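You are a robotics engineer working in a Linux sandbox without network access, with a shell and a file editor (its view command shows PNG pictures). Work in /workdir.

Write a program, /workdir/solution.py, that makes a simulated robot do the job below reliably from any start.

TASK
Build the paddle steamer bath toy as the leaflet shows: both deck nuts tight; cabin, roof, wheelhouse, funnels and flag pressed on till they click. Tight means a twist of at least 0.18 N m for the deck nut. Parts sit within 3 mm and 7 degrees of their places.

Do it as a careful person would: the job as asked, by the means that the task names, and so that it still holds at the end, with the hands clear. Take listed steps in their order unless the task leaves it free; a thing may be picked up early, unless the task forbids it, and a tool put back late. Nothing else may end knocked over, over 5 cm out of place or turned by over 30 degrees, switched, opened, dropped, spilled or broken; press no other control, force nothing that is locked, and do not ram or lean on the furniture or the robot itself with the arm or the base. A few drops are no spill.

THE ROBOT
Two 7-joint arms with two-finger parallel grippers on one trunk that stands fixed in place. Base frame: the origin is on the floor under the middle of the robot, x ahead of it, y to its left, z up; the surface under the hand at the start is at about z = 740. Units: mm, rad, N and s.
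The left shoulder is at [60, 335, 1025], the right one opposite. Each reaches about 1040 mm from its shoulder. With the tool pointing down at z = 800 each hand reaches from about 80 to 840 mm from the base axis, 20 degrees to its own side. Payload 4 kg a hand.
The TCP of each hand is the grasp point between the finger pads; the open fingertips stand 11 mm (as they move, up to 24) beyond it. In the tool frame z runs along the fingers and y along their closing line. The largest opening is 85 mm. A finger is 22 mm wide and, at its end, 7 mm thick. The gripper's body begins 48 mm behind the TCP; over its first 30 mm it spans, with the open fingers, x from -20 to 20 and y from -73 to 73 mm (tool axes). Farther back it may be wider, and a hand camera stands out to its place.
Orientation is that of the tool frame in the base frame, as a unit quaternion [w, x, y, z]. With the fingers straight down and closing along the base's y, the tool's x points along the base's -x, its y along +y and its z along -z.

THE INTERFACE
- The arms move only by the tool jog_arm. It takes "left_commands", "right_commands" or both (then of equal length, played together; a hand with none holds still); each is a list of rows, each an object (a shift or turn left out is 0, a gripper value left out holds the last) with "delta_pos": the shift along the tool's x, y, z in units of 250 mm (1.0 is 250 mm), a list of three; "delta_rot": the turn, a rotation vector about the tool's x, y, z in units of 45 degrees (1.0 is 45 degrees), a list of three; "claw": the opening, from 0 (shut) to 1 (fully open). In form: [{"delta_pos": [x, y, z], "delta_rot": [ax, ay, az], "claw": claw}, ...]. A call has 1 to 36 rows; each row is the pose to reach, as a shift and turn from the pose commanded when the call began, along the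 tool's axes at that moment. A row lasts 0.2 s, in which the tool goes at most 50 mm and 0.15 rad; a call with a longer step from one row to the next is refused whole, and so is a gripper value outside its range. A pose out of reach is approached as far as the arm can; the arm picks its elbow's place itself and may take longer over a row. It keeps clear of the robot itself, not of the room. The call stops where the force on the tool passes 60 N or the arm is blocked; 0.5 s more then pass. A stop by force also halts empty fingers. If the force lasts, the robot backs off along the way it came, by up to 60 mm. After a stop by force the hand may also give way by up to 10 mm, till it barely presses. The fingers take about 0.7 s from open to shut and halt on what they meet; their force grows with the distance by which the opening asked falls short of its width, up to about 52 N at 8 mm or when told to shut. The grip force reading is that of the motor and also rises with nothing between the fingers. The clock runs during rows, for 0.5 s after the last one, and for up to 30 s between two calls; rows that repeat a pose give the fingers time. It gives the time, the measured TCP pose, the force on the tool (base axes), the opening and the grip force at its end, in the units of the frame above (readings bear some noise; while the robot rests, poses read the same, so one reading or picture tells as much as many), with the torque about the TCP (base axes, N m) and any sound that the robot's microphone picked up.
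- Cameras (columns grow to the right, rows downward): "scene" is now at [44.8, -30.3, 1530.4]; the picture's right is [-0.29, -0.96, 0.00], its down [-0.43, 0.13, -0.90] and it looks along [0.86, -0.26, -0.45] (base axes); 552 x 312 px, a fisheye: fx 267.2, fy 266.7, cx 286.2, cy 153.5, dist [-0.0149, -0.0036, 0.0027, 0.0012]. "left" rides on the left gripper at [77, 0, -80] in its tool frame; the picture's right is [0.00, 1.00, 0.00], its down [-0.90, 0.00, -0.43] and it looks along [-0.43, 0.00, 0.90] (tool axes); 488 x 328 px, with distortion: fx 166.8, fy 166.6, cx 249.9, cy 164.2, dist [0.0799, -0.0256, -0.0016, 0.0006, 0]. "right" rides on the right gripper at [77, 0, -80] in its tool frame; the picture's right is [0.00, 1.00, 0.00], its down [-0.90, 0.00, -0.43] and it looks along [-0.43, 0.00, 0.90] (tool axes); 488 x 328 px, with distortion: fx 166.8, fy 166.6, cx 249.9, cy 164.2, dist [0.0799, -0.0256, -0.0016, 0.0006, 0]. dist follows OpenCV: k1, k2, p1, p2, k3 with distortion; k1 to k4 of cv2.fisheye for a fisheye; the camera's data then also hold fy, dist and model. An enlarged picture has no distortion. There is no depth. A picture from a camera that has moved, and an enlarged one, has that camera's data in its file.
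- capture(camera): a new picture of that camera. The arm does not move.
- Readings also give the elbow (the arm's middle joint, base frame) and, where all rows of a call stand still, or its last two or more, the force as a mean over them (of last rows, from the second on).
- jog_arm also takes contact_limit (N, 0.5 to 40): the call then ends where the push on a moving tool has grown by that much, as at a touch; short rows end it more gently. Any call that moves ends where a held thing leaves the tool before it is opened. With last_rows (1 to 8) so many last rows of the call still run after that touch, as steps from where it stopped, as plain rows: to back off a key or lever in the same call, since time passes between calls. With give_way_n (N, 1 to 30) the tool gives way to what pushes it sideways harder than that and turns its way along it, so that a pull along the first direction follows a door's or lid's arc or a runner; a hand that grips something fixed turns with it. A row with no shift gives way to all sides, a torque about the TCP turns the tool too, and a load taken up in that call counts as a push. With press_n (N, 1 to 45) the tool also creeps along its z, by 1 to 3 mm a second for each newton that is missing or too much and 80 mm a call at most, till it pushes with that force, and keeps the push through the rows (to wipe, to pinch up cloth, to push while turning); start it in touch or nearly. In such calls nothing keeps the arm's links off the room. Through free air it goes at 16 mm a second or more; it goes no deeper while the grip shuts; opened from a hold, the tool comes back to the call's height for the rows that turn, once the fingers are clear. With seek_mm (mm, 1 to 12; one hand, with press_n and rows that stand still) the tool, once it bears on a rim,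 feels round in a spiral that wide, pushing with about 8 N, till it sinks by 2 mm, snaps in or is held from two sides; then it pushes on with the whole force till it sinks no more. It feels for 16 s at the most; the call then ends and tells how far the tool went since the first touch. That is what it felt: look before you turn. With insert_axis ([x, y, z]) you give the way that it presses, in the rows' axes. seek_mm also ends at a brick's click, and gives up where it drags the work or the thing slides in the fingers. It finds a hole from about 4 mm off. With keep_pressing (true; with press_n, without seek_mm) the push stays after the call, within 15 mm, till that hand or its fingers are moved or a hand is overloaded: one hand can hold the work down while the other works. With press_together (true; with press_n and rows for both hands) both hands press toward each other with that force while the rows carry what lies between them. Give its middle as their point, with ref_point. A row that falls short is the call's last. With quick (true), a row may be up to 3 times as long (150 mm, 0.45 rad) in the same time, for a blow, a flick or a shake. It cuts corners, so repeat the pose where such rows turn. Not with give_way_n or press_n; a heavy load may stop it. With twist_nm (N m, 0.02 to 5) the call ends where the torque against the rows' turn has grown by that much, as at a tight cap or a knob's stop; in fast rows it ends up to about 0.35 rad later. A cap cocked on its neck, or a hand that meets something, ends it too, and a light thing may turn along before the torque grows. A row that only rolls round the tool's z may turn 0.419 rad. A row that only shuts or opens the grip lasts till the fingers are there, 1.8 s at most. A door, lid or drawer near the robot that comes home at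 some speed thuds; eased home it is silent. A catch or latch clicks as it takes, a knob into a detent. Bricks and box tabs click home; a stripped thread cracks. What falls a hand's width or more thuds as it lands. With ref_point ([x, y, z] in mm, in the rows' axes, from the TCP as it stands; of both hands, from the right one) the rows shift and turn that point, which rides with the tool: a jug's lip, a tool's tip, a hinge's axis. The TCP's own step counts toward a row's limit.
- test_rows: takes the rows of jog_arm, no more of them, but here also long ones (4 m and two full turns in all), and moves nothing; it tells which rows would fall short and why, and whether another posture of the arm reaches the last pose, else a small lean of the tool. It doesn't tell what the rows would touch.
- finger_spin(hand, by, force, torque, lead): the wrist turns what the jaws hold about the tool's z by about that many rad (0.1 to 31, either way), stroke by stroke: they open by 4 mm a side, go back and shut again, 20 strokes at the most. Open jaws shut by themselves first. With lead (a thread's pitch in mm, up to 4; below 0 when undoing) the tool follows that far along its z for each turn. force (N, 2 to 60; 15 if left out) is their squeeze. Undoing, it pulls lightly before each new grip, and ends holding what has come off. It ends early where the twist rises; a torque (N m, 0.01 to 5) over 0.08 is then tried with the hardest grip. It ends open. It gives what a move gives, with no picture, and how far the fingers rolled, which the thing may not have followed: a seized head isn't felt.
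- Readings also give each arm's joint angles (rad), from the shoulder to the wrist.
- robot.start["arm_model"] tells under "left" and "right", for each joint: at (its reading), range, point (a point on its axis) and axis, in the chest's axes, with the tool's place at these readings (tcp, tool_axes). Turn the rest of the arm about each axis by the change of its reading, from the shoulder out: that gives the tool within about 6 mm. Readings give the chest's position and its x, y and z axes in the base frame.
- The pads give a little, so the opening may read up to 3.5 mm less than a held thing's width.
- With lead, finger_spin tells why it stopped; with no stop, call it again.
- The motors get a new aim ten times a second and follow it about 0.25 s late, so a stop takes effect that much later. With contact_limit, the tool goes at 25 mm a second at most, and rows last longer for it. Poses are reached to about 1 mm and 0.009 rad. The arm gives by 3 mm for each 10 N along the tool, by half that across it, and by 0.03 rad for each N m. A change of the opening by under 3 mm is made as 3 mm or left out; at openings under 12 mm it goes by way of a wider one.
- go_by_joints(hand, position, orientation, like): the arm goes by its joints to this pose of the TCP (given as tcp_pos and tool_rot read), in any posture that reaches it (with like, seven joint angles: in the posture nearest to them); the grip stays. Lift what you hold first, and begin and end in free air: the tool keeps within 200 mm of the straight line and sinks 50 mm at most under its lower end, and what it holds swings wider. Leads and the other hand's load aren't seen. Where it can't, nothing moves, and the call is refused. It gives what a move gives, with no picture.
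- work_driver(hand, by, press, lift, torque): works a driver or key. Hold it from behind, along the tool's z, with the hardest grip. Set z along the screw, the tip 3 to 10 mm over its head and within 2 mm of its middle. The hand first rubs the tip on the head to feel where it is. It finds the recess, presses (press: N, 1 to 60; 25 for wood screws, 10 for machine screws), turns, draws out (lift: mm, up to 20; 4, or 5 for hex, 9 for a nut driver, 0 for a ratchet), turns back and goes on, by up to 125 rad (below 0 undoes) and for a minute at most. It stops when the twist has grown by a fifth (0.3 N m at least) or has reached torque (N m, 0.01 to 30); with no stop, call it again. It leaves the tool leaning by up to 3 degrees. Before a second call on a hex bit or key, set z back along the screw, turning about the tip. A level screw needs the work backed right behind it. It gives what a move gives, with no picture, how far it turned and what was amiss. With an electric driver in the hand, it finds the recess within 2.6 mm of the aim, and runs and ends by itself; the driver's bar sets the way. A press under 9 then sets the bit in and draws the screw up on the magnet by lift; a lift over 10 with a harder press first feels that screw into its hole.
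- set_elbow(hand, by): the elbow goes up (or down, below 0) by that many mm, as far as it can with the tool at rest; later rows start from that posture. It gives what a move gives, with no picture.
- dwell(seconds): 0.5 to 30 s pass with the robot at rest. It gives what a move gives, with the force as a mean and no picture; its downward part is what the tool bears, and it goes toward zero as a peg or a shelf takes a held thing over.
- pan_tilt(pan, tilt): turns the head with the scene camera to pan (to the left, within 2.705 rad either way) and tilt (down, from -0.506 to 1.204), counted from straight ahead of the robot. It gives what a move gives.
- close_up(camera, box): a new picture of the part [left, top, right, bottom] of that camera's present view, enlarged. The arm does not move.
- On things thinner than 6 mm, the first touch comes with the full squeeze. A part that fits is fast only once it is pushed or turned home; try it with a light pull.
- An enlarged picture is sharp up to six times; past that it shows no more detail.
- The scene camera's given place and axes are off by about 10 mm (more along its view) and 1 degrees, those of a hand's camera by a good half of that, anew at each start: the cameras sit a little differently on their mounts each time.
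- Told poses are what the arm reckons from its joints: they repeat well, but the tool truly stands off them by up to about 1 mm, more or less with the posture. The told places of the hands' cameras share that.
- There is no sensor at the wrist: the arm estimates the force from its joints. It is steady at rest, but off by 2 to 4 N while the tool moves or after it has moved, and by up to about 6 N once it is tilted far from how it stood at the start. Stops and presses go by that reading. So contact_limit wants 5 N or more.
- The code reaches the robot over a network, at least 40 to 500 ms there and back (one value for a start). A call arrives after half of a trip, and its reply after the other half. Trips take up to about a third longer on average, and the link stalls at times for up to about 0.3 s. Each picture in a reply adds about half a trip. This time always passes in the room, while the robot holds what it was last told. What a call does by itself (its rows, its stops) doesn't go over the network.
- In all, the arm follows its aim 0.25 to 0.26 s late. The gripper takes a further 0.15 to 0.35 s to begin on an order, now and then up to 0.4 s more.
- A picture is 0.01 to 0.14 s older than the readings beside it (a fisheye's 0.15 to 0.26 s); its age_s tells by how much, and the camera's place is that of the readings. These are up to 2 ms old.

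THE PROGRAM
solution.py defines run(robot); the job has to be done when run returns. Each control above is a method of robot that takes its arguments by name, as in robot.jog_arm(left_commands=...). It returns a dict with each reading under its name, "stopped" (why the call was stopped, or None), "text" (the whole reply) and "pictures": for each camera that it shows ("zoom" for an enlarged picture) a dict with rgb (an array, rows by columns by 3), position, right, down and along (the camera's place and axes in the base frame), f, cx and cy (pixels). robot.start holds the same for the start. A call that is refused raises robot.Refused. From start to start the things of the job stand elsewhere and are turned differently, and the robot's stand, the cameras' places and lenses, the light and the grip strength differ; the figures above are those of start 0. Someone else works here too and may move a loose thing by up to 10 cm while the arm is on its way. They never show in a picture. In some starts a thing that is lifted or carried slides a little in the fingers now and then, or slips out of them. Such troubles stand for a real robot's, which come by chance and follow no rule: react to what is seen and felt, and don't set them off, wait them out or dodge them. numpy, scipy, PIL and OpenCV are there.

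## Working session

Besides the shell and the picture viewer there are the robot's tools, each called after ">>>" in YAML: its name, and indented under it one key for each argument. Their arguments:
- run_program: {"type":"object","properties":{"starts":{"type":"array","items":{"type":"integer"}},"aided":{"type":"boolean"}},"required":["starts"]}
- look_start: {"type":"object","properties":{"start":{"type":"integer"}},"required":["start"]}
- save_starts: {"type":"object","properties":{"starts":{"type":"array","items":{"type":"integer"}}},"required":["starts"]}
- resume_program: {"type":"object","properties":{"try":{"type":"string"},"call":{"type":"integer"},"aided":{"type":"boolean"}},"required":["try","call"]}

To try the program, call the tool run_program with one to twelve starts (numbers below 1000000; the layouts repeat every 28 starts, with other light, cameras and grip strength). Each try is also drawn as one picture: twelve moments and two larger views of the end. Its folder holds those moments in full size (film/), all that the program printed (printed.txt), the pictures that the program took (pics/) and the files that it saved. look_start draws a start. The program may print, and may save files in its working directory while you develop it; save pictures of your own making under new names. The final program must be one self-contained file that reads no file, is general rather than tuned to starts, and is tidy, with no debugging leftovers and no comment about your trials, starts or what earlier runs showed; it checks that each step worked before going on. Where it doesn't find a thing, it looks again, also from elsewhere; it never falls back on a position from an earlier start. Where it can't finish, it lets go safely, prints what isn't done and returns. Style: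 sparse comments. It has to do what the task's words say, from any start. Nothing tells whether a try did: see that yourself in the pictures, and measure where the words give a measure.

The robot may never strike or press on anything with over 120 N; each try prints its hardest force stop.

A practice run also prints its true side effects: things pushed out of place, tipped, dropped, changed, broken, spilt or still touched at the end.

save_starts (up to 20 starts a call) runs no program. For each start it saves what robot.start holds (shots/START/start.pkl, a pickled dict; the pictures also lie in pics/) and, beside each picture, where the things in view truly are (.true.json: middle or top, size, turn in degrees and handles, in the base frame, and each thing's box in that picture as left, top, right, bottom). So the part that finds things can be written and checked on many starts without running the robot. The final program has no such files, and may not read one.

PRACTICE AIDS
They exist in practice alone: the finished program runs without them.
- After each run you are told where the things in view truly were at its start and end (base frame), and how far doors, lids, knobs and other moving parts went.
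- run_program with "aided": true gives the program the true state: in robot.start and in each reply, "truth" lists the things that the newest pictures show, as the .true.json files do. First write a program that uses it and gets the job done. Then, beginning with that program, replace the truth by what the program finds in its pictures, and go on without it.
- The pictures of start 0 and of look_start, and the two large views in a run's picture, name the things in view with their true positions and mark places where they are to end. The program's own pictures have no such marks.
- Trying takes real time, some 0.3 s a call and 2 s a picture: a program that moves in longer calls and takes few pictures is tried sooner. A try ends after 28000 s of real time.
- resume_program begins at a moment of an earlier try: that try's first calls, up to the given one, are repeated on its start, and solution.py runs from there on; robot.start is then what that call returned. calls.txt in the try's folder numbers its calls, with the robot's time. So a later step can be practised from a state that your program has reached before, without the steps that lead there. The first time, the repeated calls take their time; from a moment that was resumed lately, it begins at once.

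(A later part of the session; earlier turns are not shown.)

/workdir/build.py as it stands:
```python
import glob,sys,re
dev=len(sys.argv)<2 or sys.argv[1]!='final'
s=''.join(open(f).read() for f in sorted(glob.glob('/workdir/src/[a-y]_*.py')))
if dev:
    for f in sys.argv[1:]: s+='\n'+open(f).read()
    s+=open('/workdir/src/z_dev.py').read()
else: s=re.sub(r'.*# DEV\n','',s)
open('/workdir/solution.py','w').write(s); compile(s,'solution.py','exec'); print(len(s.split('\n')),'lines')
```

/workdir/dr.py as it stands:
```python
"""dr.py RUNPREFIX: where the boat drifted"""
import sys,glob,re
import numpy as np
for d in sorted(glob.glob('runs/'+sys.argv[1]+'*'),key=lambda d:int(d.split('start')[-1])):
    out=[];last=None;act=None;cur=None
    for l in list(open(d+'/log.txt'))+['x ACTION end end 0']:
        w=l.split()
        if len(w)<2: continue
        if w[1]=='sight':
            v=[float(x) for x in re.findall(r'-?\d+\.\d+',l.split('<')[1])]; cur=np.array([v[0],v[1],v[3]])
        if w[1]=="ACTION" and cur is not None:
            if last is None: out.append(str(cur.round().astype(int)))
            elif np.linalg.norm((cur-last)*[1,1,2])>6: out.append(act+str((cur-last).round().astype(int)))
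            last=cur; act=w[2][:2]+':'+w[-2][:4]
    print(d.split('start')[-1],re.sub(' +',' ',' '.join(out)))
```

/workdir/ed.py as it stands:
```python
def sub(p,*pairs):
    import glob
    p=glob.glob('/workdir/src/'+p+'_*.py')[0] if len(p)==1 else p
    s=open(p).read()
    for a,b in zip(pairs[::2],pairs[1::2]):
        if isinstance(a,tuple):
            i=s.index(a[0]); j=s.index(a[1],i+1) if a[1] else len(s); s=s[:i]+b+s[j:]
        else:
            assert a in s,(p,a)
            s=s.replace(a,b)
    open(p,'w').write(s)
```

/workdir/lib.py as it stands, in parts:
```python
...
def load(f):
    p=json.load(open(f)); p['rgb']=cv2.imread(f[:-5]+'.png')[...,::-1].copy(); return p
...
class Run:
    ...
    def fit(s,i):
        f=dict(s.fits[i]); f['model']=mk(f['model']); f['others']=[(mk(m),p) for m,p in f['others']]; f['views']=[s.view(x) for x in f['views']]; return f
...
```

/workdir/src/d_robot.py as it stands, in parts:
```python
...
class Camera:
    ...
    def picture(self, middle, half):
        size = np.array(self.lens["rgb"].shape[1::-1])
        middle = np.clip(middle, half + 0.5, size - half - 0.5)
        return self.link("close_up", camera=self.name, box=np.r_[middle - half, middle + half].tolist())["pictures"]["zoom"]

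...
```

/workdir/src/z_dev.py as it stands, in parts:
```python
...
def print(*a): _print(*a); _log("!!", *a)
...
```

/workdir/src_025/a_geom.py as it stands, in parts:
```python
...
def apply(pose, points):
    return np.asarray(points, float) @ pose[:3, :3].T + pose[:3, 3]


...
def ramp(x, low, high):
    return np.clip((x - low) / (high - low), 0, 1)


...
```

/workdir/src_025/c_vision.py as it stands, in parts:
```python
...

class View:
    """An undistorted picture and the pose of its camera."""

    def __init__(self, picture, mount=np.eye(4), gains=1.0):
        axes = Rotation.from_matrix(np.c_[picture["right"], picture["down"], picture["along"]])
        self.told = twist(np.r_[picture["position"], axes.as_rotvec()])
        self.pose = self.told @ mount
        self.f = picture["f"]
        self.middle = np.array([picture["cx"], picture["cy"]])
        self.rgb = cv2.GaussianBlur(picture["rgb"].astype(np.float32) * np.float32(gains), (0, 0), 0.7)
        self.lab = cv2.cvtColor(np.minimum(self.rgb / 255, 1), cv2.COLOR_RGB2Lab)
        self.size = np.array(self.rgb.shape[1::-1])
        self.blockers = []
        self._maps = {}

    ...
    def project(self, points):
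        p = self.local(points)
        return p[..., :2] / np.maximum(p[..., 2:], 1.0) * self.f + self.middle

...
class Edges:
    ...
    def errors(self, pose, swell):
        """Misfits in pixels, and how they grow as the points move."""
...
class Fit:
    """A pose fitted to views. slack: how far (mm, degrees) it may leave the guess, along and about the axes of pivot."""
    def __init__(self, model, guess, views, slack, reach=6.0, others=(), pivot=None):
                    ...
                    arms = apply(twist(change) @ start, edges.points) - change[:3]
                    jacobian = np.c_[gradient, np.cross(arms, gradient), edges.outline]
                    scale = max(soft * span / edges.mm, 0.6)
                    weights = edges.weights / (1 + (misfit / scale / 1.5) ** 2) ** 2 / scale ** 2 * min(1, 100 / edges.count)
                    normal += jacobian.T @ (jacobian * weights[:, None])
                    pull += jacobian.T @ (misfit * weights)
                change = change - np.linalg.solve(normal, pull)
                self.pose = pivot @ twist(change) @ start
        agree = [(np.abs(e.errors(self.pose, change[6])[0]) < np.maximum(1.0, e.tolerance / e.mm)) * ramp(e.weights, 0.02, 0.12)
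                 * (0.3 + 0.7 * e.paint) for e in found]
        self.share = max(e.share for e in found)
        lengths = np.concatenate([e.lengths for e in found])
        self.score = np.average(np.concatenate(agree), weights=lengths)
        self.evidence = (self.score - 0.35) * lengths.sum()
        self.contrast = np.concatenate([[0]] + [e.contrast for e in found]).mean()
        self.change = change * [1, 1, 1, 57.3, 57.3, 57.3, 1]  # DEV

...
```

View /workdir/pics/m.png

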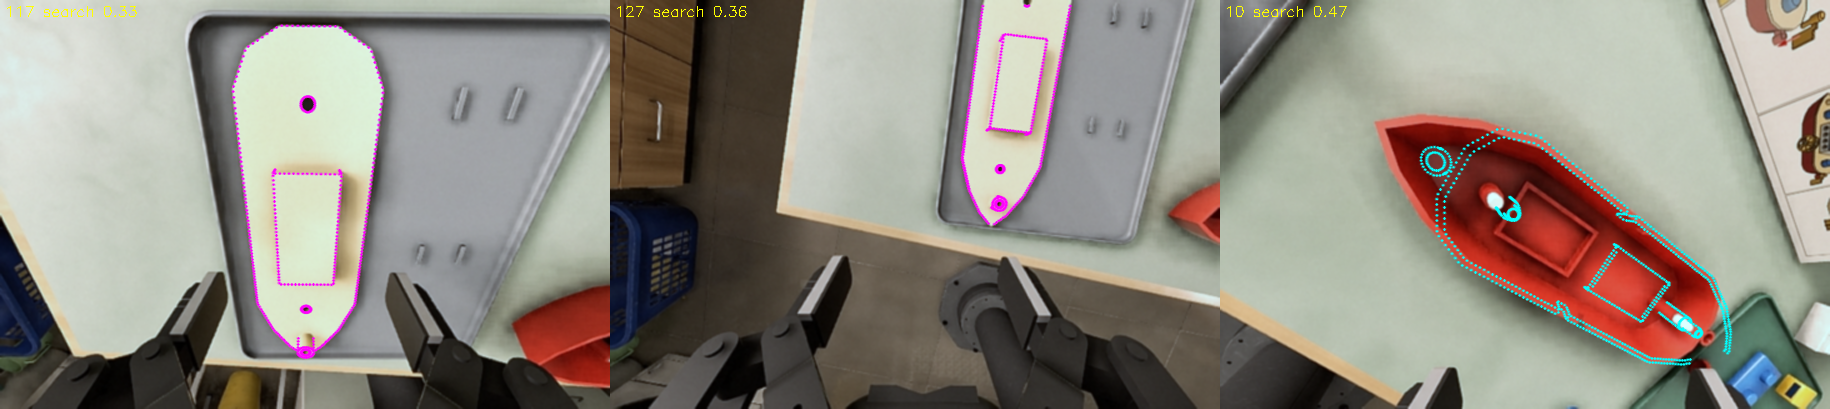

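```bash
cd /workdir && sed -n 1,22p runs/028_start163/log.txt | cut -c1-160; python3 - <<'EOF'
from lib import *
r=Run('028_start163')
f=r.fit(117); v=f['views'][0]; src=r.fits[117]['views'][0]; raw=load(r.z[src[0]])['rgb']
for p in [(0,0,16),(-60,20,4),(80,30,4),(120,0,4),(0,70,0),(0,150,0)]:
    px=v.project(apply(f['pose'],[p]))[0].round().astype(int)
    print(p, v.rgb[px[1],px[0]].round(), raw[px[1],px[0]-2:px[0]+2].tolist(), src[2])
print([ (i,f['by'],f['views'][0][0],round(f['score'],2)) for i,f in enumerate(r.fits[:16])])
EOF
grep -h "mount\| head " runs/02[3458]*/log.txt | grep -o "\[[0-9. ]*\]" | sort | awk 'NR<6 || NR%12==0'
```

```text
  c1 pan r pan=0.00 tilt=0.83 482.0 -345.5 1020.3 F 0 0 0 o 85.2 0 
  c2 go_ l 249.7 519.8 999.7 F -2 -2 2 o 85.2 0 
  c3 go_ r 250.3 -520.1 999.6 F 0 -1 -1 o 85.2 0 
#0 spot leaflet 0.85 1.00 <859.6 11.9 739.7 r -0.6 0.6 1.0>
#2 spot hull 0.85 1.00 <679.4 -8.3 739.7 h -73.4 1.1 72.4>
  c8 jog r 632.5 -40.6 900.0 F -1 -1 -0 o 85.2 0 
#6 spot hull 0.84 0.97 <691.8 -5.5 743.5 h -75.2 1.3 -138.1>
  c12 jog r 608.1 -55.6 903.6 F -1 0 1 o 85.2 0 
#8 spot hull 0.91 1.00 <686.6 -3.6 743.2 h -75.0 0.8 -48.2>
  c15 jog r 639.7 -36.6 903.1 F -1 0 0 o 85.2 0 
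#9 spot hull 0.87 0.99 <684.3 -7.9 742.0 h -75.3 0.6 27.8>
#9 mount right <0.9 -0.3 3.1 r 0.1 0.6 0.4> <688.9 -7.0 740.0 h -75.4 0.0 0.0> rms 0.21 [1.01 1.00 0.99]
  c18 jog r 253.3 -522.2 1001.3 F -0 1 2 o 85.2 0 
  c20 jog l 642.9 11.8 901.0 F -0 0 1 o 85.2 0 
#11 spot hull 0.85 0.99 <683.7 -14.0 739.1 h -75.1 0.3 101.3>
  c24 jog l 603.2 24.7 898.8 F 0 -3 1 o 85.2 0 
#12 spot hull 0.89 1.00 <680.8 -4.3 736.5 h -75.2 0.5 16.9>
  c27 jog l 634.7 13.6 896.7 F -1 -3 0 o 85.2 0 
#13 spot hull 0.88 1.00 <690.6 0.8 737.6 h -75.0 0.4 -84.7>
#13 mount left <0.7 -5.9 -4.6 r 0.2 -0.3 -0.3> <687.9 -7.0 740.0 h -74.9 0.0 0.0> rms 0.16 [0.87 1.02 1.15]
  c30 jog l 250.5 521.6 996.6 F 0 -2 0 o 85.2 0 
#15 head <0.0 -2.2 3.9 r 0.3 -0.0 1.8> [1.01 1.00 0.99] 0.86
(0, 0, 16) [222. 236. 208.] [[255, 230, 181], [255, 231, 183], [255, 230, 181], [255, 230, 181]] [0.87 1.02 1.15]
(-60, 20, 4) [221. 231. 205.] [[255, 228, 179], [255, 227, 179], [255, 226, 177], [255, 226, 177]] [0.87 1.02 1.15]
(80, 30, 4) [221. 231. 201.] [[255, 228, 177], [254, 227, 176], [254, 226, 174], [254, 226, 175]] [0.87 1.02 1.15]
(120, 0, 4) [221. 236. 211.] [[255, 231, 183], [254, 230, 181], [255, 231, 183], [255, 229, 183]] [0.87 1.02 1.15]
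(0, 70, 0) [169. 174. 175.] [[204, 178, 148], [226, 199, 175], [215, 190, 173], [109, 90, 77]] [0.87 1.02 1.15]
(0, 150, 0) [200. 206. 195.] [[231, 202, 169], [230, 201, 169], [231, 203, 170], [230, 201, 170]] [0.87 1.02 1.15]
[(0, 'search', 0, np.float64(0.85)), (1, 'search', 0, np.float64(0.23)), (2, 'search', 0, np.float64(0.85)), (3, 'search', 4, np.float64(0.49)), (4, 'search', 4, np.float64(0.84)), (5, 'search', 4, np.float64(0.84)), (6, 'search', 4, np.float64(0.84)), (7, 'search', 5, np.float64(0.44)), (8, 'search', 5, np.float64(0.91)), (9, 'search', 6, np.float64(0.87)), (10, 'search', 8, np.float64(0.47)), (11, 'search', 8, np.float64(0.85)), (12, 'search', 9, np.float64(0.89)), (13, 'search', 10, np.float64(0.88)), (14, 'search', 11, np.float64(0.86)), (15, 'calibrate_head', 11, np.float64(0.86))]
[0.87 1.02 1.15]
[0.92 0.99 1.11]
[0.92 1.00 1.11]
[0.93 0.99 1.09]
[0.93 0.99 1.11]
[0.94 0.99 1.08]
[0.96 0.98 1.08]
[0.97 0.99 1.06]
[0.98 0.99 1.03]
[0.98 1.00 1.03]
[0.99 0.99 1.03]
[1.00 1.01 0.99]
```

```bash
cd /workdir && python3 - <<'EOF'
from ed import sub
sub('c',
'''        self.rgb = cv2.GaussianBlur(picture["rgb"].astype(np.float32) * np.float32(gains), (0, 0), 0.7)
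''','''        self.rgb = cv2.GaussianBlur(balanced(picture["rgb"].astype(np.float32), gains), (0, 0), 0.7)
''',
'''class View:''','''def balanced(rgb, gains):
    """Applies colour gains. A channel that glare has clipped stays the brightest."""
    scaled = rgb * np.float32(gains)
    return scaled + ramp(rgb, 246, 253) * (scaled.max(2, keepdims=True) - scaled)


class View:''',
('''        agree = [(np.abs(e.errors''','''        self.evidence = (self.score'''),
'''        agree = np.concatenate([(np.abs(e.errors(self.pose, change[6])[0]) < np.maximum(1.0, e.tolerance / e.mm))
                                * ramp(e.weights, 0.02, 0.12) for e in found])
        lengths, paint = np.concatenate([e.lengths for e in found]), np.concatenate([e.paint for e in found])
        self.share = max(e.share for e in found)
        self.score = max(np.average(agree * (0.3 + 0.7 * paint), weights=lengths), np.average(agree, weights=lengths) - 0.35)
''')
EOF
cat > t_refit.py <<'EOF'
from lib import *
for run in sorted(sum((glob.glob('runs/'+p+'*') for p in sys.argv[1:]),[])):
    r=Run(run); out=[]; d=[]
    for i,f in enumerate(r.fits):
        if f['by'] not in ('sight_boat','refine','gauge','search') or i%3 or i<50: continue
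        try: g=r.fit(i)
        except Exception: continue
        if f['views'][0][3]==[]: continue
        n=Fit(g['model'],g['guess'],g['views'],g['slack'],g['reach'],g['others'],g['pivot'])
        d.append(n.score-f['score'])
        if abs(d[-1])>.08: out.append('%d:%s %.2f>%.2f'%(i,f['by'][:5],f['score'],n.score))
    print(run[-3:],len(d),'%.3f'%np.mean(d),' '.join(out[:14]),flush=True)
EOF
timeout 560 python3 t_refit.py 028_start163 025_start151 025_start154 028_start16[0567] 024_start14[01]; grep -c "slipped\|thud\|left the" runs/02*/log.txt | grep -v ":0"
```

```text
140 57 0.000 
141 62 -0.001 
151 57 0.029 123:searc 0.51>0.74 126:refin 0.52>0.65 138:sight 0.46>0.56 150:sight 0.59>0.75 162:searc 0.33>0.42 165:sight 0.68>0.76 207:sight 0.33>0.64 411:sight 0.45>0.55
154 54 0.002 
160 60 0.002 
163 13 0.043 87:searc 0.77>0.87 90:refin 0.78>0.87 117:searc 0.33>0.69
165 69 0.000 
166 59 0.010 282:searc 0.78>0.96 411:gauge 0.78>0.86
167 65 0.008 186:searc 0.51>0.60
runs/020_start64/log.txt:1
runs/021_start64/log.txt:2
runs/022_start89/log.txt:2
runs/023_start114/log.txt:1
runs/023_start117/log.txt:1
```

```bash
cd /workdir && for r in 020_start64 021_start64 022_start89 023_start114 023_start117; do echo "== $r"; grep -B4 -A3 "slipped\|thud\|left the" runs/$r/log.txt | cut -c1-230 | head -18; done
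```

```text
== 020_start64
#475 plan flag right True 7.47 32 46 46 [691.8 -300.1 767.3 -0.00 -0.00 -0.00 173.7] [643.5 157.1 883.8 -0.60 -1.45 -0.00 157.8]
  c663 jog r 691.4 -300.0 802.0 F 1 -2 -0 o 46.4 0 
  c664 jog r contact=7 692.3 -299.7 765.5 F -2 -2 6 o 46.4 1 
#477 refine flag 0.58 <678.9 -308.5 749.9 h 83.6 90.0 -6.4> 0.57 <679.0 -308.5 749.7 h 83.8 89.8 -6.1>
  c666 jog r 694.5 -302.5 776.4 F -1 -3 8 o 12.3 52 stopped in row 1 (right hand): the held thing left the tool; the commanded pose is now the measured one
#477 off <0.5 0.0 -1.2 r -0.1 -0.0 0.0>
!! Trying again: the fingers missed the flag
  c667 jog r 694.8 -301.0 776.8 F 0 -2 1 o 12.3 53 
== 021_start64
  c648 jog r 675.7 -342.2 771.3 F -1 -2 4 o 28.8 0 stops so far: 1, the hardest at 60 N | stopped in row 1 (right hand): the force on the tool passed its limit at 60 N (the readings are from after the stop); the commanded pose is 
  c650 jog r 676.0 -342.1 790.1 F -0 -1 3 o 31.9 0 stops so far: 1, the hardest at 60 N
#24 hold 0.04 0.79 <0.0 -0.3 0.0 r 0.0 -0.0 0.0>
  c652 jog r 675.9 -342.1 790.0 F -0 -1 3 o 0.0 43 stops so far: 1, the hardest at 60 N
!! the flag has slipped out
  c653 jog r 675.9 -342.1 790.0 F -0 -1 3 o 40.0 0 stops so far: 1, the hardest at 60 N
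  c654 jog r 675.6 -342.0 840.4 F -1 -2 1 o 40.0 0 stops so far: 1, the hardest at 60 N
  c655 jog r 675.5 -341.9 840.1 F -1 -2 1 o 85.1 0 stops so far: 1, the hardest at 60 N
--
  c661 jog r 676.9 -343.2 769.8 F 1 -2 5 o 28.8 0 stops so far: 1, the hardest at 60 N
  c663 jog r 675.9 -343.5 786.4 F -0 -2 -0 o 28.8 0 stops so far: 1, the hardest at 60 N
#31 hold 0.92 0.87 <1.7 -2.9 17.3 r 0.3 -0.5 -0.2>
  c665 jog r 675.9 -343.5 786.3 F -0 -2 -0 o 0.0 42 stops so far: 1, the hardest at 60 N
!! the flag has slipped out
  c666 jog r 675.9 -343.5 786.3 F -0 -2 -0 o 40.0 0 stops so far: 1, the hardest at 60 N
  c667 jog r 675.6 -343.0 836.8 F -1 -1 1 o 40.0 0 stops so far: 1, the hardest at 60 N
  c668 jog r 675.6 -343.0 836.7 F -1 -1 1 o 85.1 0 stops so far: 1, the hardest at 60 N
== 022_start89
#239 refine cabin 0.74 <801.9 -147.8 744.7 h 92.2 0.1 155.6> 0.77 <802.0 -147.9 744.7 h 92.2 0.3 -170.2>
  c299 jog r 799.8 -147.7 775.3 F -0 -2 2 o 54.0 44 
#239 off <-0.0 -0.6 -0.6 r 0.0 0.3 -0.1>
  c300 jog r 800.1 -147.6 825.2 F 1 -1 0 o 54.0 44 
  c302 jog r 789.1 -149.6 893.3 F 0 -2 -1 o 0.0 14 stopped in row 5 (right hand): the held thing left the tool; the commanded pose is now the measured one
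!! Trying again: the right arm was stopped: stopped in row 5 (right hand): the held thing left the tool; the commanded pose is now the measured one
  c303 jog r 789.4 -149.4 893.1 F -0 -1 1 o 0.0 36 
  c304 jog r 789.4 -149.4 893.2 F 0 -1 1 o 5.9 0 
  c305 jog r 787.5 -149.6 925.4 F -1 0 0 o 5.9 0 right hand out of reach, approached as far as the arm can: row 4 (row 4: joint 4 at its end (1 is at the shoulder); short by 13.0 mm and 0.0 rad)
== 023_start114
  c207 jog r contact=7 560.0 -72.9 821.7 F -2 -1 1 o 41.5 0 
  c208 fin r by=22 force=20 torque=0.27 lead=1.25 558.4 -72.3 820.8 F 1 -0 1 o 40.9 0 fingers rolled: 13.614 | strokes: 5
  c209 fin r by=22 force=20 torque=0.27 lead=1.25 558.1 -72.4 820.7 F -1 -2 3 o 40.3 0 fingers rolled: 15.708 | strokes: 6
  c210 fin r by=22 force=20 torque=0.27 lead=1.25 557.4 -71.9 827.3 F -2 -0 2 o 0.0 34 fingers rolled: 8.29 | strokes: 4 | stopped: the grip shut on nothing
  c211 jog r 557.6 -71.8 827.4 F -2 -0 1 o 0.0 35 stopped in row 1 (right hand): the held thing left the tool; the commanded pose is now the measured one
  c212 jog r 557.9 -72.2 877.5 F -2 -0 2 o 0.0 35 
  c213 jog r 557.5 -72.4 877.6 F -1 -2 0 o 85.3 0 
  c214 jog l 665.0 110.6 825.6 F 2 0 2 o 0.0 33 
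== 023_start117
#471 error [-0.08 -0.28 0.15] 0.29
  c706 jog l contact=8 670.7 284.9 897.1 F 1 -2 1 o 12.3 51 TOUCH
#471 LEFT flag 12.65
  c707 jog l contact=12 671.2 285.2 896.8 F 2 -2 2 o 12.3 52 TOUCH
  c708 jog l 670.4 285.0 895.8 F 2 -3 1 o 26.0 0 heard: thud
  c709 jog l 670.8 284.6 946.2 F -1 -1 -0 o 26.0 0 
  c710 jog l 670.8 284.5 946.0 F -1 -1 -0 o 85.1 0 
#472 sight 0.52 0.72 [-0.59 -1.08 0.35 0.11 -0.13 -0.41 0.14] <618.8 160.0 740.4 h -120.5 0.2 -140.0>
```

```bash
cd /workdir && grep -B14 -A2 "fingers missed" runs/028_start166/log.txt runs/028_start167/log.txt runs/025_start171/log.txt -h | cut -c1-200
```

```text
#282 spot wheelhouse 0.78 0.93 <858.5 -380.2 738.4 h 144.3 0.5 -72.2>
#284 refine wheelhouse 0.78 <858.5 -380.4 738.4 h 144.1 0.1 -53.7> 0.78 <858.7 -380.3 738.2 h 144.3 0.6 -70.9>
#284 plan wheelhouse right False 9.75 39 44.0 53 [850.9 -377.5 765.6 -0.18 -0.49 -0.00 -20.9] [621.9 272.9 771.2 0.45 -0.26 0.00 60.0]
  c514 jog r 850.8 -378.0 816.0 F -2 0 3 o 84.8 0 
  c515 jog r 850.3 -378.1 815.3 F -2 0 4 o 84.8 0 
#287 spot wheelhouse 0.82 1.00 <856.7 -378.4 740.0 h 144.1 3.6 -32.5>
#289 refine wheelhouse 0.72 <856.9 -379.2 739.0 h 144.2 0.1 -33.1> 0.71 <857.6 -379.3 739.9 h 144.3 0.8 38.5>
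#289 plan wheelhouse right False 8.29 39 44.0 53 [849.3 -376.3 766.2 -0.18 -0.49 -0.00 -20.8] [621.9 272.9 771.2 0.45 -0.26 0.00 60.0]
  c517 jog r 850.3 -378.1 815.4 F -2 -0 4 o 44.8 0 
  c518 jog r 848.3 -376.0 801.0 F -1 -0 3 o 44.8 0 
  c519 jog r contact=7 850.0 -375.5 762.5 F 1 0 7 o 44.8 0 
#291 refine wheelhouse 0.63 <857.4 -378.7 739.9 h 144.1 0.4 -33.2> 0.87 <856.3 -378.7 738.3 h 144.2 3.4 -11.7>
  c521 jog r 849.0 -375.7 764.1 F -0 -2 8 o 32.0 57 
#291 off <1.1 0.4 -2.3 r -0.5 -3.4 -0.4>
!! Trying again: the fingers missed the wheelhouse
  c522 jog r 849.6 -375.7 766.1 F -1 -2 3 o 32.0 57 
  c523 jog r 849.7 -375.7 765.4 F -2 -1 2 o 38.0 0 
--
  c701 jog r 657.9 -256.8 822.3 F 1 -0 -2 o 84.8 0 
#405 spot flag 0.83 1.00 <661.9 -270.2 750.5 h -154.5 91.8 115.1>
#407 refine flag 0.80 <661.9 -270.2 750.1 h -154.9 90.0 115.1> 0.83 <662.0 -270.5 750.1 h -154.2 92.6 115.2>
#407 plan flag right False 12.12 34 48 48 [650.1 -264.2 767.2 -0.00 0.00 0.00 95.1] [652.7 -321.0 767.3 -0.00 -0.00 -0.00 -53.5]
  c704 jog r 649.7 -264.2 817.4 F 2 -1 -1 o 84.8 0 
#409 spot flag 0.80 1.00 <662.1 -270.0 750.5 h -154.6 91.7 115.0>
#411 refine flag 0.79 <662.1 -270.0 750.2 h -155.0 90.0 115.0> 0.81 <662.1 -270.1 750.5 h -154.4 92.4 115.1>
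#411 plan flag right False 11.73 34 48 48 [650.3 -264.0 767.2 -0.00 0.00 0.00 95.0] [652.7 -321.0 767.2 -0.00 -0.00 -0.00 -53.5]
  c706 jog r 649.7 -264.2 817.4 F 2 -1 -1 o 47.9 0 
  c707 jog r 649.5 -263.8 801.4 F 1 -0 -1 o 47.9 0 
  c708 jog r contact=7 650.1 -264.0 765.6 F -0 -0 -0 o 47.9 0 TOUCH
#413 refine flag 0.71 <661.8 -269.6 751.2 h -154.9 90.0 115.1> 0.74 <661.8 -269.5 751.7 h -154.4 90.7 115.5>
  c710 jog r 655.0 -266.3 777.3 F 4 -3 14 o 12.8 46 
#413 off <1.0 -0.8 -1.8 r -0.1 -0.1 0.2>
!! Trying again: the fingers missed the flag
  c711 jog r 653.8 -265.6 778.4 F 2 -1 4 o 12.4 45 
  c712 jog r 653.6 -265.7 778.0 F 1 0 -2 o 19.2 0 
--
#284 RESULT cabin roof 0.87 1.00 <-0.0 0.2 1.4 r 0.1 0.2 -0.0>
CHECKPOINT 7 call 405 t 1016.5
#284 ACTION bring wheelhouse 1016.5
#284 plan wheelhouse right False 8.75 39 53 53 [973.4 -182.0 763.3 0.46 -0.75 0.00 32.2] [618.8 -462.1 763.5 0.84 -0.23 0.00 75.0]
  c407 jog r 974.1 -181.7 814.6 F -0 -2 -1 o 85.1 0 
#285 spot wheelhouse 0.95 1.00 <979.1 -175.6 740.8 h 46.3 0.5 -2.4>
#287 refine wheelhouse 0.95 <979.3 -175.7 740.5 h 46.2 0.1 43.2> 0.94 <978.9 -175.5 742.0 h 46.3 1.1 -21.1>
#287 plan wheelhouse right False 8.26 39 53 53 [968.6 -182.1 764.1 0.45 -0.75 0.00 31.2] [618.8 -462.1 763.5 0.84 -0.23 0.00 75.0]
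  c409 jog r 974.1 -181.9 814.3 F 0 -2 -1 o 53.1 0 
  c410 jog r 967.6 -182.1 798.0 F 0 -2 1 o 53.1 0 
  c411 jog r contact=7 967.7 -181.9 762.6 F 0 -2 7 o 53.1 0 
#289 refine wheelhouse 0.70 <979.1 -175.8 743.0 h 46.3 0.1 43.7> 0.77 <977.8 -174.8 744.2 h 46.4 4.5 -32.4>
  c413 jog r 968.3 -180.3 764.7 F -0 -1 6 o 32.0 54 
#289 off <1.8 0.1 -2.4 r -0.3 -0.3 0.1>
!! Trying again: the fingers missed the wheelhouse
  c414 jog r 968.2 -180.4 764.6 F 1 -2 -0 o 38.1 0 
  c415 jog r 967.6 -182.4 807.6 F 1 -2 1 o 38.1 0 
```

```bash
cd /workdir && python3 build.py
```

```text
1958 lines
```

>>> run_program:
  starts: [89,152,163,179,199,172,174,175]

```text
start 89: the program ran to its end; ended at 1831 s after 849 calls; force stops 0; side effects: none; picture: runs/029_start89/film.png
truly, at the start (base frame, mm): steamer hull middle [680.0, 125.0, 770.0], turned 33.0 degrees; ballast block middle [600.0, 372.0, 757.0], turned -86.0 degrees; paddle wheel axle middle [748.0, 380.0, 773.0], turned -86.0 degrees; steamer deck middle [694.0, 489.0, 754.0], turned 4.0 degrees; steamer mast middle [725.0, -298.0, 793.0], turned -90.0 degrees; lookout basket middle [577.0, -244.0, 751.0], turned -90.0 degrees; steamer rudder middle [679.0, -286.0, 749.0], turned -132.0 degrees; deck nut middle [595.0, -43.0, 748.0], turned -94.0 degrees; deck nut middle [776.0, -298.0, 752.0], turned 82.0 degrees; steamer cabin middle [788.0, -158.0, 762.0], turned -90.0 degrees; cabin roof middle [705.0, -158.0, 754.0], turned -90.0 degrees; steamer wheelhouse middle [866.0, -223.0, 753.0], turned -7.0 degrees; steamer funnel middle [619.0, -254.0, 755.0], turned -103.0 degrees; steamer funnel middle [735.0, -240.0, 755.0], turned -62.0 degrees; mast flag middle [687.0, -85.0, 750.0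], turned -98.0 degrees; green toy tray middle [685.0, -210.0, 760.0], turned -90.0 degrees
truly, at the end (base frame, mm): steamer hull middle [610.0, 157.0, 770.0], turned -122.0 degrees; ballast block middle [626.0, 183.0, 758.0], turned -122.0 degrees; paddle wheel axle middle [599.0, 138.0, 773.0], turned -123.0 degrees; steamer deck middle [615.0, 164.0, 792.0], turned -123.0 degrees; steamer mast middle [675.0, 258.0, 836.0], turned -161.0 degrees; lookout basket middle [676.0, 258.0, 854.0], turned -180.0 degrees; steamer rudder middle [528.0, 29.0, 771.0], turned -123.0 degrees; deck nut middle [560.0, 78.0, 795.0], turned -23.0 degrees; deck nut middle [653.0, 225.0, 795.0], turned 6.0 degrees; steamer cabin middle [607.0, 151.0, 805.0], turned -123.0 degrees; cabin roof middle [607.0, 151.0, 828.0], turned -123.0 degrees; steamer wheelhouse middle [625.0, 179.0, 841.0], turned 57.0 degrees; steamer funnel middle [589.0, 123.0, 850.0], turned -175.0 degrees; steamer funnel middle [606.0, 150.0, 850.0], turned 147.0 degrees; mast flag middle [670.0, 250.0, 880.0], turned -123.0 degrees
The steamer is built.

start 152: the program ran to its end; ended at 1724 s after 856 calls; force stops 0; side effects: none; picture: runs/029_start152/film.png
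truly, at the start (base frame, mm): steamer hull middle [686.0, 28.0, 770.0], turned -169.0 degrees; ballast block middle [587.0, 217.0, 753.0], turned 107.0 degrees; paddle wheel axle middle [690.0, 354.0, 773.0], turned 78.0 degrees; steamer deck middle [678.0, 448.0, 754.0], turned -7.0 degrees; steamer mast middle [725.0, -348.0, 793.0], turned -90.0 degrees; lookout basket middle [577.0, -294.0, 751.0], turned -90.0 degrees; steamer rudder middle [598.0, -346.0, 771.0], turned 0.0 degrees; deck nut middle [584.0, -124.0, 748.0], turned 72.0 degrees; deck nut middle [580.0, -212.0, 752.0], turned -60.0 degrees; steamer cabin middle [788.0, -208.0, 762.0], turned -90.0 degrees; cabin roof middle [705.0, -208.0, 754.0], turned -90.0 degrees; steamer wheelhouse middle [915.0, -261.0, 753.0], turned -74.0 degrees; steamer funnel middle [740.0, -125.0, 751.0], turned -96.0 degrees; steamer funnel middle [690.0, -303.0, 755.0], turned -168.0 degrees; mast flag middle [682.0, -110.0, 744.0], turned -27.0 degrees; green toy tray middle [685.0, -260.0, 760.0], turned -90.0 degrees
truly, at the end (base frame, mm): steamer hull middle [615.0, 55.0, 770.0], turned -121.0 degrees; ballast block middle [631.0, 81.0, 758.0], turned 59.0 degrees; paddle wheel axle middle [604.0, 36.0, 773.0], turned 59.0 degrees; steamer deck middle [620.0, 62.0, 792.0], turned -121.0 degrees; steamer mast middle [678.0, 158.0, 836.0], turned -145.0 degrees; lookout basket middle [677.0, 158.0, 854.0], turned -141.0 degrees; steamer rudder middle [539.0, -76.0, 771.0], turned -118.0 degrees; deck nut middle [656.0, 124.0, 795.0], turned 170.0 degrees; deck nut middle [568.0, -26.0, 795.0], turned -80.0 degrees; steamer cabin middle [612.0, 49.0, 805.0], turned -121.0 degrees; cabin roof middle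 [612.0, 49.0, 828.0], turned -121.0 degrees; steamer wheelhouse middle [629.0, 78.0, 841.0], turned -121.0 degrees; steamer funnel middle [594.0, 20.0, 850.0], turned -166.0 degrees; steamer funnel middle [611.0, 48.0, 850.0], turned 179.0 degrees; mast flag middle [672.0, 149.0, 880.0], turned -121.0 degrees
Trying again: the fingers missed the deck nut
The steamer is built.

start 163: the program ran to its end; ended at 1802 s after 785 calls; force stops 0; side effects: none; picture: runs/029_start163/film.png
truly, at the start (base frame, mm): steamer hull middle [690.0, -14.0, 770.0], turned -75.0 degrees; ballast block middle [614.0, 251.0, 757.0], turned 137.0 degrees; paddle wheel axle middle [729.0, 258.0, 773.0], turned -84.0 degrees; steamer deck middle [672.0, 365.0, 754.0], turned 6.0 degrees; steamer mast middle [717.0, -400.0, 793.0], turned -89.0 degrees; lookout basket middle [567.0, -350.0, 751.0], turned -89.0 degrees; steamer rudder middle [613.0, -396.0, 749.0], turned 37.0 degrees; deck nut middle [584.0, -262.0, 752.0], turned 98.0 degrees; deck nut middle [574.0, -149.0, 748.0], turned 133.0 degrees; steamer cabin middle [871.0, -328.0, 758.0], turned 121.0 degrees; cabin roof middle [730.0, -295.0, 754.0], turned 6.0 degrees; steamer wheelhouse middle [786.0, -358.0, 757.0], turned -164.0 degrees; steamer funnel middle [705.0, -226.0, 755.0], turned -8.0 degrees; steamer funnel middle [615.0, -332.0, 755.0], turned 162.0 degrees; mast flag middle [665.0, -353.0, 748.0], turned -89.0 degrees; green toy tray middle [674.0, -313.0, 760.0], turned -89.0 degrees
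truly, at the end (base frame, mm): steamer hull middle [628.0, 16.0, 770.0], turned -75.0 degrees; ballast block middle [620.0, 46.0, 758.0], turned 105.0 degrees; paddle wheel axle middle [633.0, -5.0, 773.0], turned -75.0 degrees; steamer deck middle [626.0, 23.0, 792.0], turned -75.0 degrees; steamer mast middle [596.0, 131.0, 836.0], turned -20.0 degrees; lookout basket middle [597.0, 132.0, 854.0], turned -22.0 degrees; steamer rudder middle [667.0, -131.0, 771.0], turned -76.0 degrees; deck nut middle [652.0, -75.0, 795.0], turned -40.0 degrees; deck nut middle [607.0, 93.0, 795.0], turned 75.0 degrees; steamer cabin middle [630.0, 9.0, 805.0], turned -75.0 degrees; cabin roof middle [630.0, 9.0, 828.0], turned -75.0 degrees; steamer wheelhouse middle [621.0, 41.0, 841.0], turned -75.0 degrees; steamer funnel middle [638.0, -24.0, 850.0], turned -180.0 degrees; steamer funnel middle [630.0, 7.0, 850.0], turned -165.0 degrees; mast flag middle [599.0, 122.0, 880.0], turned -75.0 degrees
The steamer is built.

start 179: the program ran to its end; ended at 1483 s after 737 calls; force stops 0; side effects: none; picture: runs/029_start179/film.png
truly, at the start (base frame, mm): steamer hull middle [715.0, -34.0, 770.0], turned 79.0 degrees; ballast block middle [612.0, 237.0, 757.0], turned -59.0 degrees; paddle wheel axle middle [747.0, 216.0, 773.0], turned -91.0 degrees; steamer deck middle [703.0, 329.0, 754.0], turned -1.0 degrees; steamer mast middle [725.0, -448.0, 793.0], turned -90.0 degrees; lookout basket middle [595.0, -410.0, 751.0], turned 11.0 degrees; steamer rudder middle [598.0, -446.0, 771.0], turned 0.0 degrees; deck nut middle [574.0, -187.0, 748.0], turned -78.0 degrees; deck nut middle [577.0, -336.0, 752.0], turned -90.0 degrees; steamer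 cabin middle [788.0, -308.0, 762.0], turned -90.0 degrees; cabin roof middle [705.0, -308.0, 754.0], turned -90.0 degrees; steamer wheelhouse middle [862.0, -385.0, 753.0], turned 117.0 degrees; steamer funnel middle [731.0, -401.0, 755.0], turned 4.0 degrees; steamer funnel middle [635.0, -334.0, 766.0], turned -90.0 degrees; mast flag middle [650.0, -390.0, 755.0], turned 0.0 degrees; grey toy tray middle [703.0, 277.0, 745.0], turned -91.0 degrees
truly, at the end (base frame, mm): steamer hull middle [630.0, -18.0, 770.0], turned -79.0 degrees; ballast block middle [624.0, 12.0, 758.0], turned -79.0 degrees; paddle wheel axle middle [634.0, -40.0, 773.0], turned -78.0 degrees; steamer deck middle [629.0, -10.0, 792.0], turned -78.0 degrees; steamer mast middle [607.0, 99.0, 836.0], turned -118.0 degrees; lookout basket middle [607.0, 99.0, 854.0], turned 174.0 degrees; steamer rudder middle [661.0, -167.0, 771.0], turned -79.0 degrees; deck nut middle [615.0, 61.0, 795.0], turned -137.0 degrees; deck nut middle [649.0, -110.0, 795.0], turned 32.0 degrees; steamer cabin middle [632.0, -25.0, 805.0], turned -78.0 degrees; cabin roof middle [632.0, -25.0, 828.0], turned -79.0 degrees; steamer wheelhouse middle [626.0, 7.0, 841.0], turned 101.0 degrees; steamer funnel middle [639.0, -58.0, 850.0], turned -170.0 degrees; steamer funnel middle [633.0, -27.0, 850.0], turned 8.0 degrees; mast flag middle [609.0, 90.0, 880.0], turned -79.0 degrees
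The steamer is built.

start 199: the program ran to its end; ended at 1187 s after 529 calls; force stops 0; side effects: none; picture: runs/029_start199/film.png
truly, at the start (base frame, mm): steamer hull middle [698.0, 144.0, 770.0], turned -56.0 degrees; ballast block middle [577.0, 367.0, 757.0], turned -90.0 degrees; paddle wheel axle middle [713.0, 394.0, 773.0], turned -89.0 degrees; steamer deck middle [665.0, 505.0, 754.0], turned 1.0 degrees; steamer mast middle [725.0, -298.0, 793.0], turned -90.0 degrees; lookout basket middle [630.0, -53.0, 747.0], turned 115.0 degrees; steamer rudder middle [560.0, -294.0, 751.0], turned 58.0 degrees; deck nut middle [577.0, -128.0, 752.0], turned -90.0 degrees; deck nut middle [582.0, -207.0, 752.0], turned 93.0 degrees; steamer cabin middle [775.0, -220.0, 762.0], turned 84.0 degrees; cabin roof middle [705.0, -158.0, 754.0], turned -90.0 degrees; steamer wheelhouse middle [979.0, -176.0, 753.0], turned 46.0 degrees; steamer funnel middle [722.0, -59.0, 751.0], turned 108.0 degrees; steamer funnel middle [631.0, -253.0, 755.0], turned -146.0 degrees; mast flag middle [678.0, -252.0, 748.0], turned -19.0 degrees; green toy tray middle [685.0, -210.0, 760.0], turned -90.0 degrees
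truly, at the end (base frame, mm): steamer hull middle [579.0, 120.0, 770.0], turned -108.0 degrees; ballast block middle [589.0, 149.0, 758.0], turned -108.0 degrees; paddle wheel axle middle [572.0, 99.0, 773.0], turned -108.0 degrees; steamer deck middle [582.0, 128.0, 792.0], turned -108.0 degrees; steamer mast middle [724.0, -300.0, 793.0], turned -89.0 degrees; lookout basket middle [630.0, -53.0, 747.0], turned 115.0 degrees; steamer rudder middle [563.0, -298.0, 749.0], turned 48.0 degrees; deck nut middle [550.0, 31.0, 795.0], turned 143.0 degrees; deck nut middle [604.0, 196.0, 795.0], turned 14.0 degrees; steamer cabin middle [577.0, 114.0, 805.0], turned -108.0 degrees; cabin roof middle [590.0, 110.0, 830.0], turned -110.0 degrees; steamer wheelhouse middle [979.0, -176.0, 753.0], turned 46.0 degrees; steamer funnel middle [722.0, -59.0, 751.0], turned 108.0 degrees; steamer funnel middle [629.0, -257.0, 755.0], turned -144.0 degrees; mast flag middle [676.0, -255.0, 748.0], turned -18.0 degrees
Trying again: the left arm stopped in row 7 (left hand): the held thing left the tool; the commanded pose is now the measured one
Trying again: the right arm stopped in row 28 (right hand): the held thing left the tool; the commanded pose is now the measured one
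Trying again: the cabin roof is nowhere to be seen
Trying again: the cabin roof is nowhere to be seen
Stopped: the cabin roof is nowhere to be seen. Not done: cabin roof, wheelhouse, funnel, funnel, mast, lookout basket, flag, rudder, last check of the catches.

start 172: the program ran to its end; ended at 1983 s after 848 calls; force stops 0; side effects: none; picture: runs/029_start172/film.png
truly, at the start (base frame, mm): steamer hull middle [683.0, -6.0, 770.0], turned 39.0 degrees; ballast block middle [610.0, 209.0, 757.0], turned 174.0 degrees; paddle wheel axle middle [733.0, 235.0, 773.0], turned -93.0 degrees; steamer deck middle [693.0, 349.0, 754.0], turned -3.0 degrees; steamer mast middle [725.0, -448.0, 793.0], turned -90.0 degrees; lookout basket middle [694.0, -448.0, 751.0], turned -93.0 degrees; steamer rudder middle [575.0, -407.0, 750.0], turned 40.0 degrees; deck nut middle [584.0, -193.0, 748.0], turned 115.0 degrees; deck nut middle [566.0, -304.0, 752.0], turned -171.0 degrees; steamer cabin middle [788.0, -308.0, 762.0], turned -90.0 degrees; cabin roof middle [705.0, -308.0, 754.0], turned -90.0 degrees; steamer wheelhouse middle [874.0, -327.0, 753.0], turned -33.0 degrees; steamer funnel middle [635.0, -278.0, 766.0], turned -90.0 degrees; steamer funnel middle [719.0, -399.0, 755.0], turned -172.0 degrees; mast flag middle [676.0, -395.0, 748.0], turned -153.0 degrees; green toy tray middle [685.0, -360.0, 760.0], turned -90.0 degrees
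truly, at the end (base frame, mm): steamer hull middle [610.0, 8.0, 770.0], turned -122.0 degrees; ballast block middle [626.0, 35.0, 758.0], turned 58.0 degrees; paddle wheel axle middle [599.0, -10.0, 773.0], turned -122.0 degrees; steamer deck middle [615.0, 15.0, 792.0], turned -122.0 degrees; steamer mast middle [674.0, 110.0, 836.0], turned -141.0 degrees; lookout basket middle [674.0, 110.0, 854.0], turned -27.0 degrees; steamer rudder middle [530.0, -122.0, 771.0], turned -122.0 degrees; deck nut middle [652.0, 76.0, 795.0], turned -6.0 degrees; deck nut middle [561.0, -72.0, 795.0], turned -109.0 degrees; steamer cabin middle [607.0, 2.0, 805.0], turned 58.0 degrees; cabin roof middle [607.0, 2.0, 828.0], turned -122.0 degrees; steamer wheelhouse middle [624.0, 30.0, 841.0], turned 58.0 degrees; steamer funnel middle [606.0, 0.0, 850.0], turned -94.0 degrees; steamer funnel middle [589.0, -27.0, 850.0], turned -167.0 degrees; mast flag middle [669.0, 101.0, 880.0], turned -122.0 degrees
Trying again: go_by_joints was refused: it found no way there; nothing moved
Trying again: go_by_joints was refused: it found no way there; nothing moved
The steamer is built.

start 174: the program ran to its end; ended at 1598 s after 787 calls; force stops 0; side effects: none; picture: runs/029_start174/film.png
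truly, at the start (base frame, mm): steamer hull middle [673.0, 36.0, 770.0], turned 139.0 degrees; ballast block middle [576.0, 270.0, 757.0], turned -33.0 degrees; paddle wheel axle middle [700.0, 282.0, 773.0], turned -91.0 degrees; steamer deck middle [656.0, 395.0, 754.0], turned -1.0 degrees; steamer mast middle [714.0, -405.0, 793.0], turned -92.0 degrees; lookout basket middle [603.0, -217.0, 751.0], turned 68.0 degrees; steamer rudder middle [661.0, -401.0, 749.0], turned -158.0 degrees; deck nut middle [595.0, -290.0, 752.0], turned 172.0 degrees; deck nut middle [575.0, -141.0, 748.0], turned -142.0 degrees; steamer cabin middle [782.0, -267.0, 762.0], turned -92.0 degrees; cabin roof middle [699.0, -264.0, 754.0], turned -92.0 degrees; steamer wheelhouse middle [868.0, -277.0, 753.0], turned -78.0 degrees; steamer funnel middle [658.0, -161.0, 751.0], turned 92.0 degrees; steamer funnel middle [750.0, -373.0, 755.0], turned 16.0 degrees; mast flag middle [716.0, -361.0, 748.0], turned -88.0 degrees; green toy tray middle [677.0, -316.0, 760.0], turned -92.0 degrees
truly, at the end (base frame, mm): steamer hull middle [614.0, 67.0, 770.0], turned -118.0 degrees; ballast block middle [629.0, 95.0, 758.0], turned 62.0 degrees; paddle wheel axle middle [603.0, 47.0, 773.0], turned -118.0 degrees; steamer deck middle [618.0, 74.0, 792.0], turned -118.0 degrees; steamer mast middle [671.0, 172.0, 836.0], turned 140.0 degrees; lookout basket middle [671.0, 172.0, 854.0], turned -75.0 degrees; steamer rudder middle [542.0, -67.0, 771.0], turned -118.0 degrees; deck nut middle [570.0, -16.0, 795.0], turned -115.0 degrees; deck nut middle [652.0, 137.0, 795.0], turned 70.0 degrees; steamer cabin middle [611.0, 61.0, 805.0], turned -118.0 degrees; cabin roof middle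 [611.0, 61.0, 828.0], turned -118.0 degrees; steamer wheelhouse middle [627.0, 90.0, 841.0], turned -118.0 degrees; steamer funnel middle [610.0, 59.0, 850.0], turned 180.0 degrees; steamer funnel middle [595.0, 31.0, 850.0], turned -163.0 degrees; mast flag middle [666.0, 163.0, 880.0], turned -119.0 degrees
The steamer is built.

start 175: the program ran to its end; ended at 1778 s after 791 calls; force stops 0; side effects: none; picture: runs/029_start175/film.png
truly, at the start (base frame, mm): steamer hull middle [676.0, 31.0, 770.0], turned 178.0 degrees; ballast block middle [583.0, 173.0, 753.0], turned 72.0 degrees; paddle wheel axle middle [728.0, 277.0, 773.0], turned -87.0 degrees; steamer deck middle [676.0, 387.0, 754.0], turned 3.0 degrees; steamer mast middle [725.0, -398.0, 793.0], turned -90.0 degrees; lookout basket middle [590.0, -311.0, 751.0], turned 160.0 degrees; steamer rudder middle [598.0, -396.0, 771.0], turned 0.0 degrees; deck nut middle [577.0, -228.0, 752.0], turned -90.0 degrees; deck nut middle [581.0, -146.0, 748.0], turned 34.0 degrees; steamer cabin middle [788.0, -258.0, 762.0], turned -90.0 degrees; cabin roof middle [705.0, -258.0, 754.0], turned -90.0 degrees; steamer wheelhouse middle [793.0, -370.0, 757.0], turned -90.0 degrees; steamer funnel middle [674.0, -368.0, 755.0], turned 65.0 degrees; steamer funnel middle [625.0, -207.0, 755.0], turned 88.0 degrees; mast flag middle [642.0, -153.0, 744.0], turned 88.0 degrees; green toy tray middle [685.0, -310.0, 760.0], turned -90.0 degrees
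truly, at the end (base frame, mm): steamer hull middle [616.0, 27.0, 770.0], turned -122.0 degrees; ballast block middle [633.0, 54.0, 758.0], turned -122.0 degrees; paddle wheel axle middle [604.0, 9.0, 773.0], turned -122.0 degrees; steamer deck middle [620.0, 34.0, 792.0], turned -123.0 degrees; steamer mast middle [680.0, 128.0, 836.0], turned -2.0 degrees; lookout basket middle [681.0, 128.0, 854.0], turned 158.0 degrees; steamer rudder middle [535.0, -102.0, 771.0], turned -120.0 degrees; deck nut middle [566.0, -52.0, 795.0], turned -119.0 degrees; deck nut middle [659.0, 95.0, 795.0], turned -116.0 degrees; steamer cabin middle [612.0, 21.0, 805.0], turned -123.0 degrees; cabin roof middle [612.0, 21.0, 828.0], turned -123.0 degrees; steamer wheelhouse middle [630.0, 49.0, 841.0], turned -123.0 degrees; steamer funnel middle [611.0, 20.0, 850.0], turned 177.0 degrees; steamer funnel middle [594.0, -7.0, 850.0], turned 173.0 degrees; mast flag middle [675.0, 120.0, 880.0], turned -124.0 degrees
The steamer is built.
```

```bash
cd /workdir && python3 st.py 029; python3 dr.py 029
```

```text
89 L5 ..| cabi stage pr *32 | roof H#285(0.49 7mm 0d) pr *32 | whee *20 | funn * | funn pr *20 | mast | bask | flag stage H#458(0.18 1mm 1d) ri pr * | rudd ri [The steamer is built.]
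152 L12 | bloc | axle | deck | nut [fingers missed deck nut] | nut sc | nut sc | cabi stage pr *32 | roof H#292(0.83 8mm 0d) pr *45 | whee S1.63 pr *32 | funn pr *32 | funn stage H#377(0.94 3mm 0d) pr *20 | mast | bask | flag H#480(0.62 0mm 6d) ri pr *20 | rudd [The steamer is built.]
163 L23 ..| cabi pr *45 | roof H#233(0.76 3mm 0d) pr *32 | whee *20 | funn pr *20 | funn pr *32 | mast | bask | flag ri pr *20 | rudd stage H#427(0.96 3mm 10d) ri [The steamer is built.]
172 L4 | bloc | axle | deck | nut sc | nut H#151(0.89 2mm 0d) sc | cabi stage pr *45 | roof H#242(0.91 3mm 0d) *20 | whee H#265(0.93 4mm 0d) S-1.78 pr *32 | funn *20 | funn pr *32 | mast | bask | flag ri pr *20 | rudd stage T [go_by_joints was refused: it found no way there; nothing mov] H#466(0.79 1mm 5d) | rudd T [go_by_joints was refused: it found no way there; nothing mov] | rudd T H#482(0.88 1mm 4d) ri [The steamer is built.]
174 L6 ..| cabi pr *45 | roof H#220(0.90 4mm 0d) pr *45 | whee * | funn S3.07 pr *32 | funn pr *20 | mast | bask | flag ri pr *20 | rudd ri [The steamer is built.]
175 L7 | bloc | axle | deck | nut sc | nut S7.20 sc | cabi stage pr *45 | roof H#266(0.94 3mm 0d) pr *45 | whee *20 | funn *12 S1.23 | funn S2.60 pr *32 | mast | bask | flag ri * | rudd [The steamer is built.]
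179 L11 ..| cabi stage pr *32 | roof H#247(0.84 4mm 1d) pr *32 | whee pr *32 | funn *20 | funn pr *20 | mast | bask | flag *20 | rudd [The steamer is built.]
199 L3 | bloc | axle | deck [left arm stopped in row 7 (left hand): held thing left tool;] | deck | nut sc | nut sc | cabi H#203(0.68 7mm 0d) *20 | roof [right arm stopped in row 28 (right hand): held thing left to] | roof [cabin roof is nowhere to be seen] | roof [cabin roof is nowhere to be seen] | roof [Stopped: cabin roof is nowhere to be seen. Not done: cabin r]
89 [ 612 160 -120]
152 [ 616 61 -120] br:funn[ 0 6 -1]
163 [628 21 -75]
172 [ 613 19 -120]
174 [ 610 72 -120] br:funn[5 2 2]
175 [ 612 31 -120]
179 [627 -11 -75]
199 [ 583 127 -105]
```

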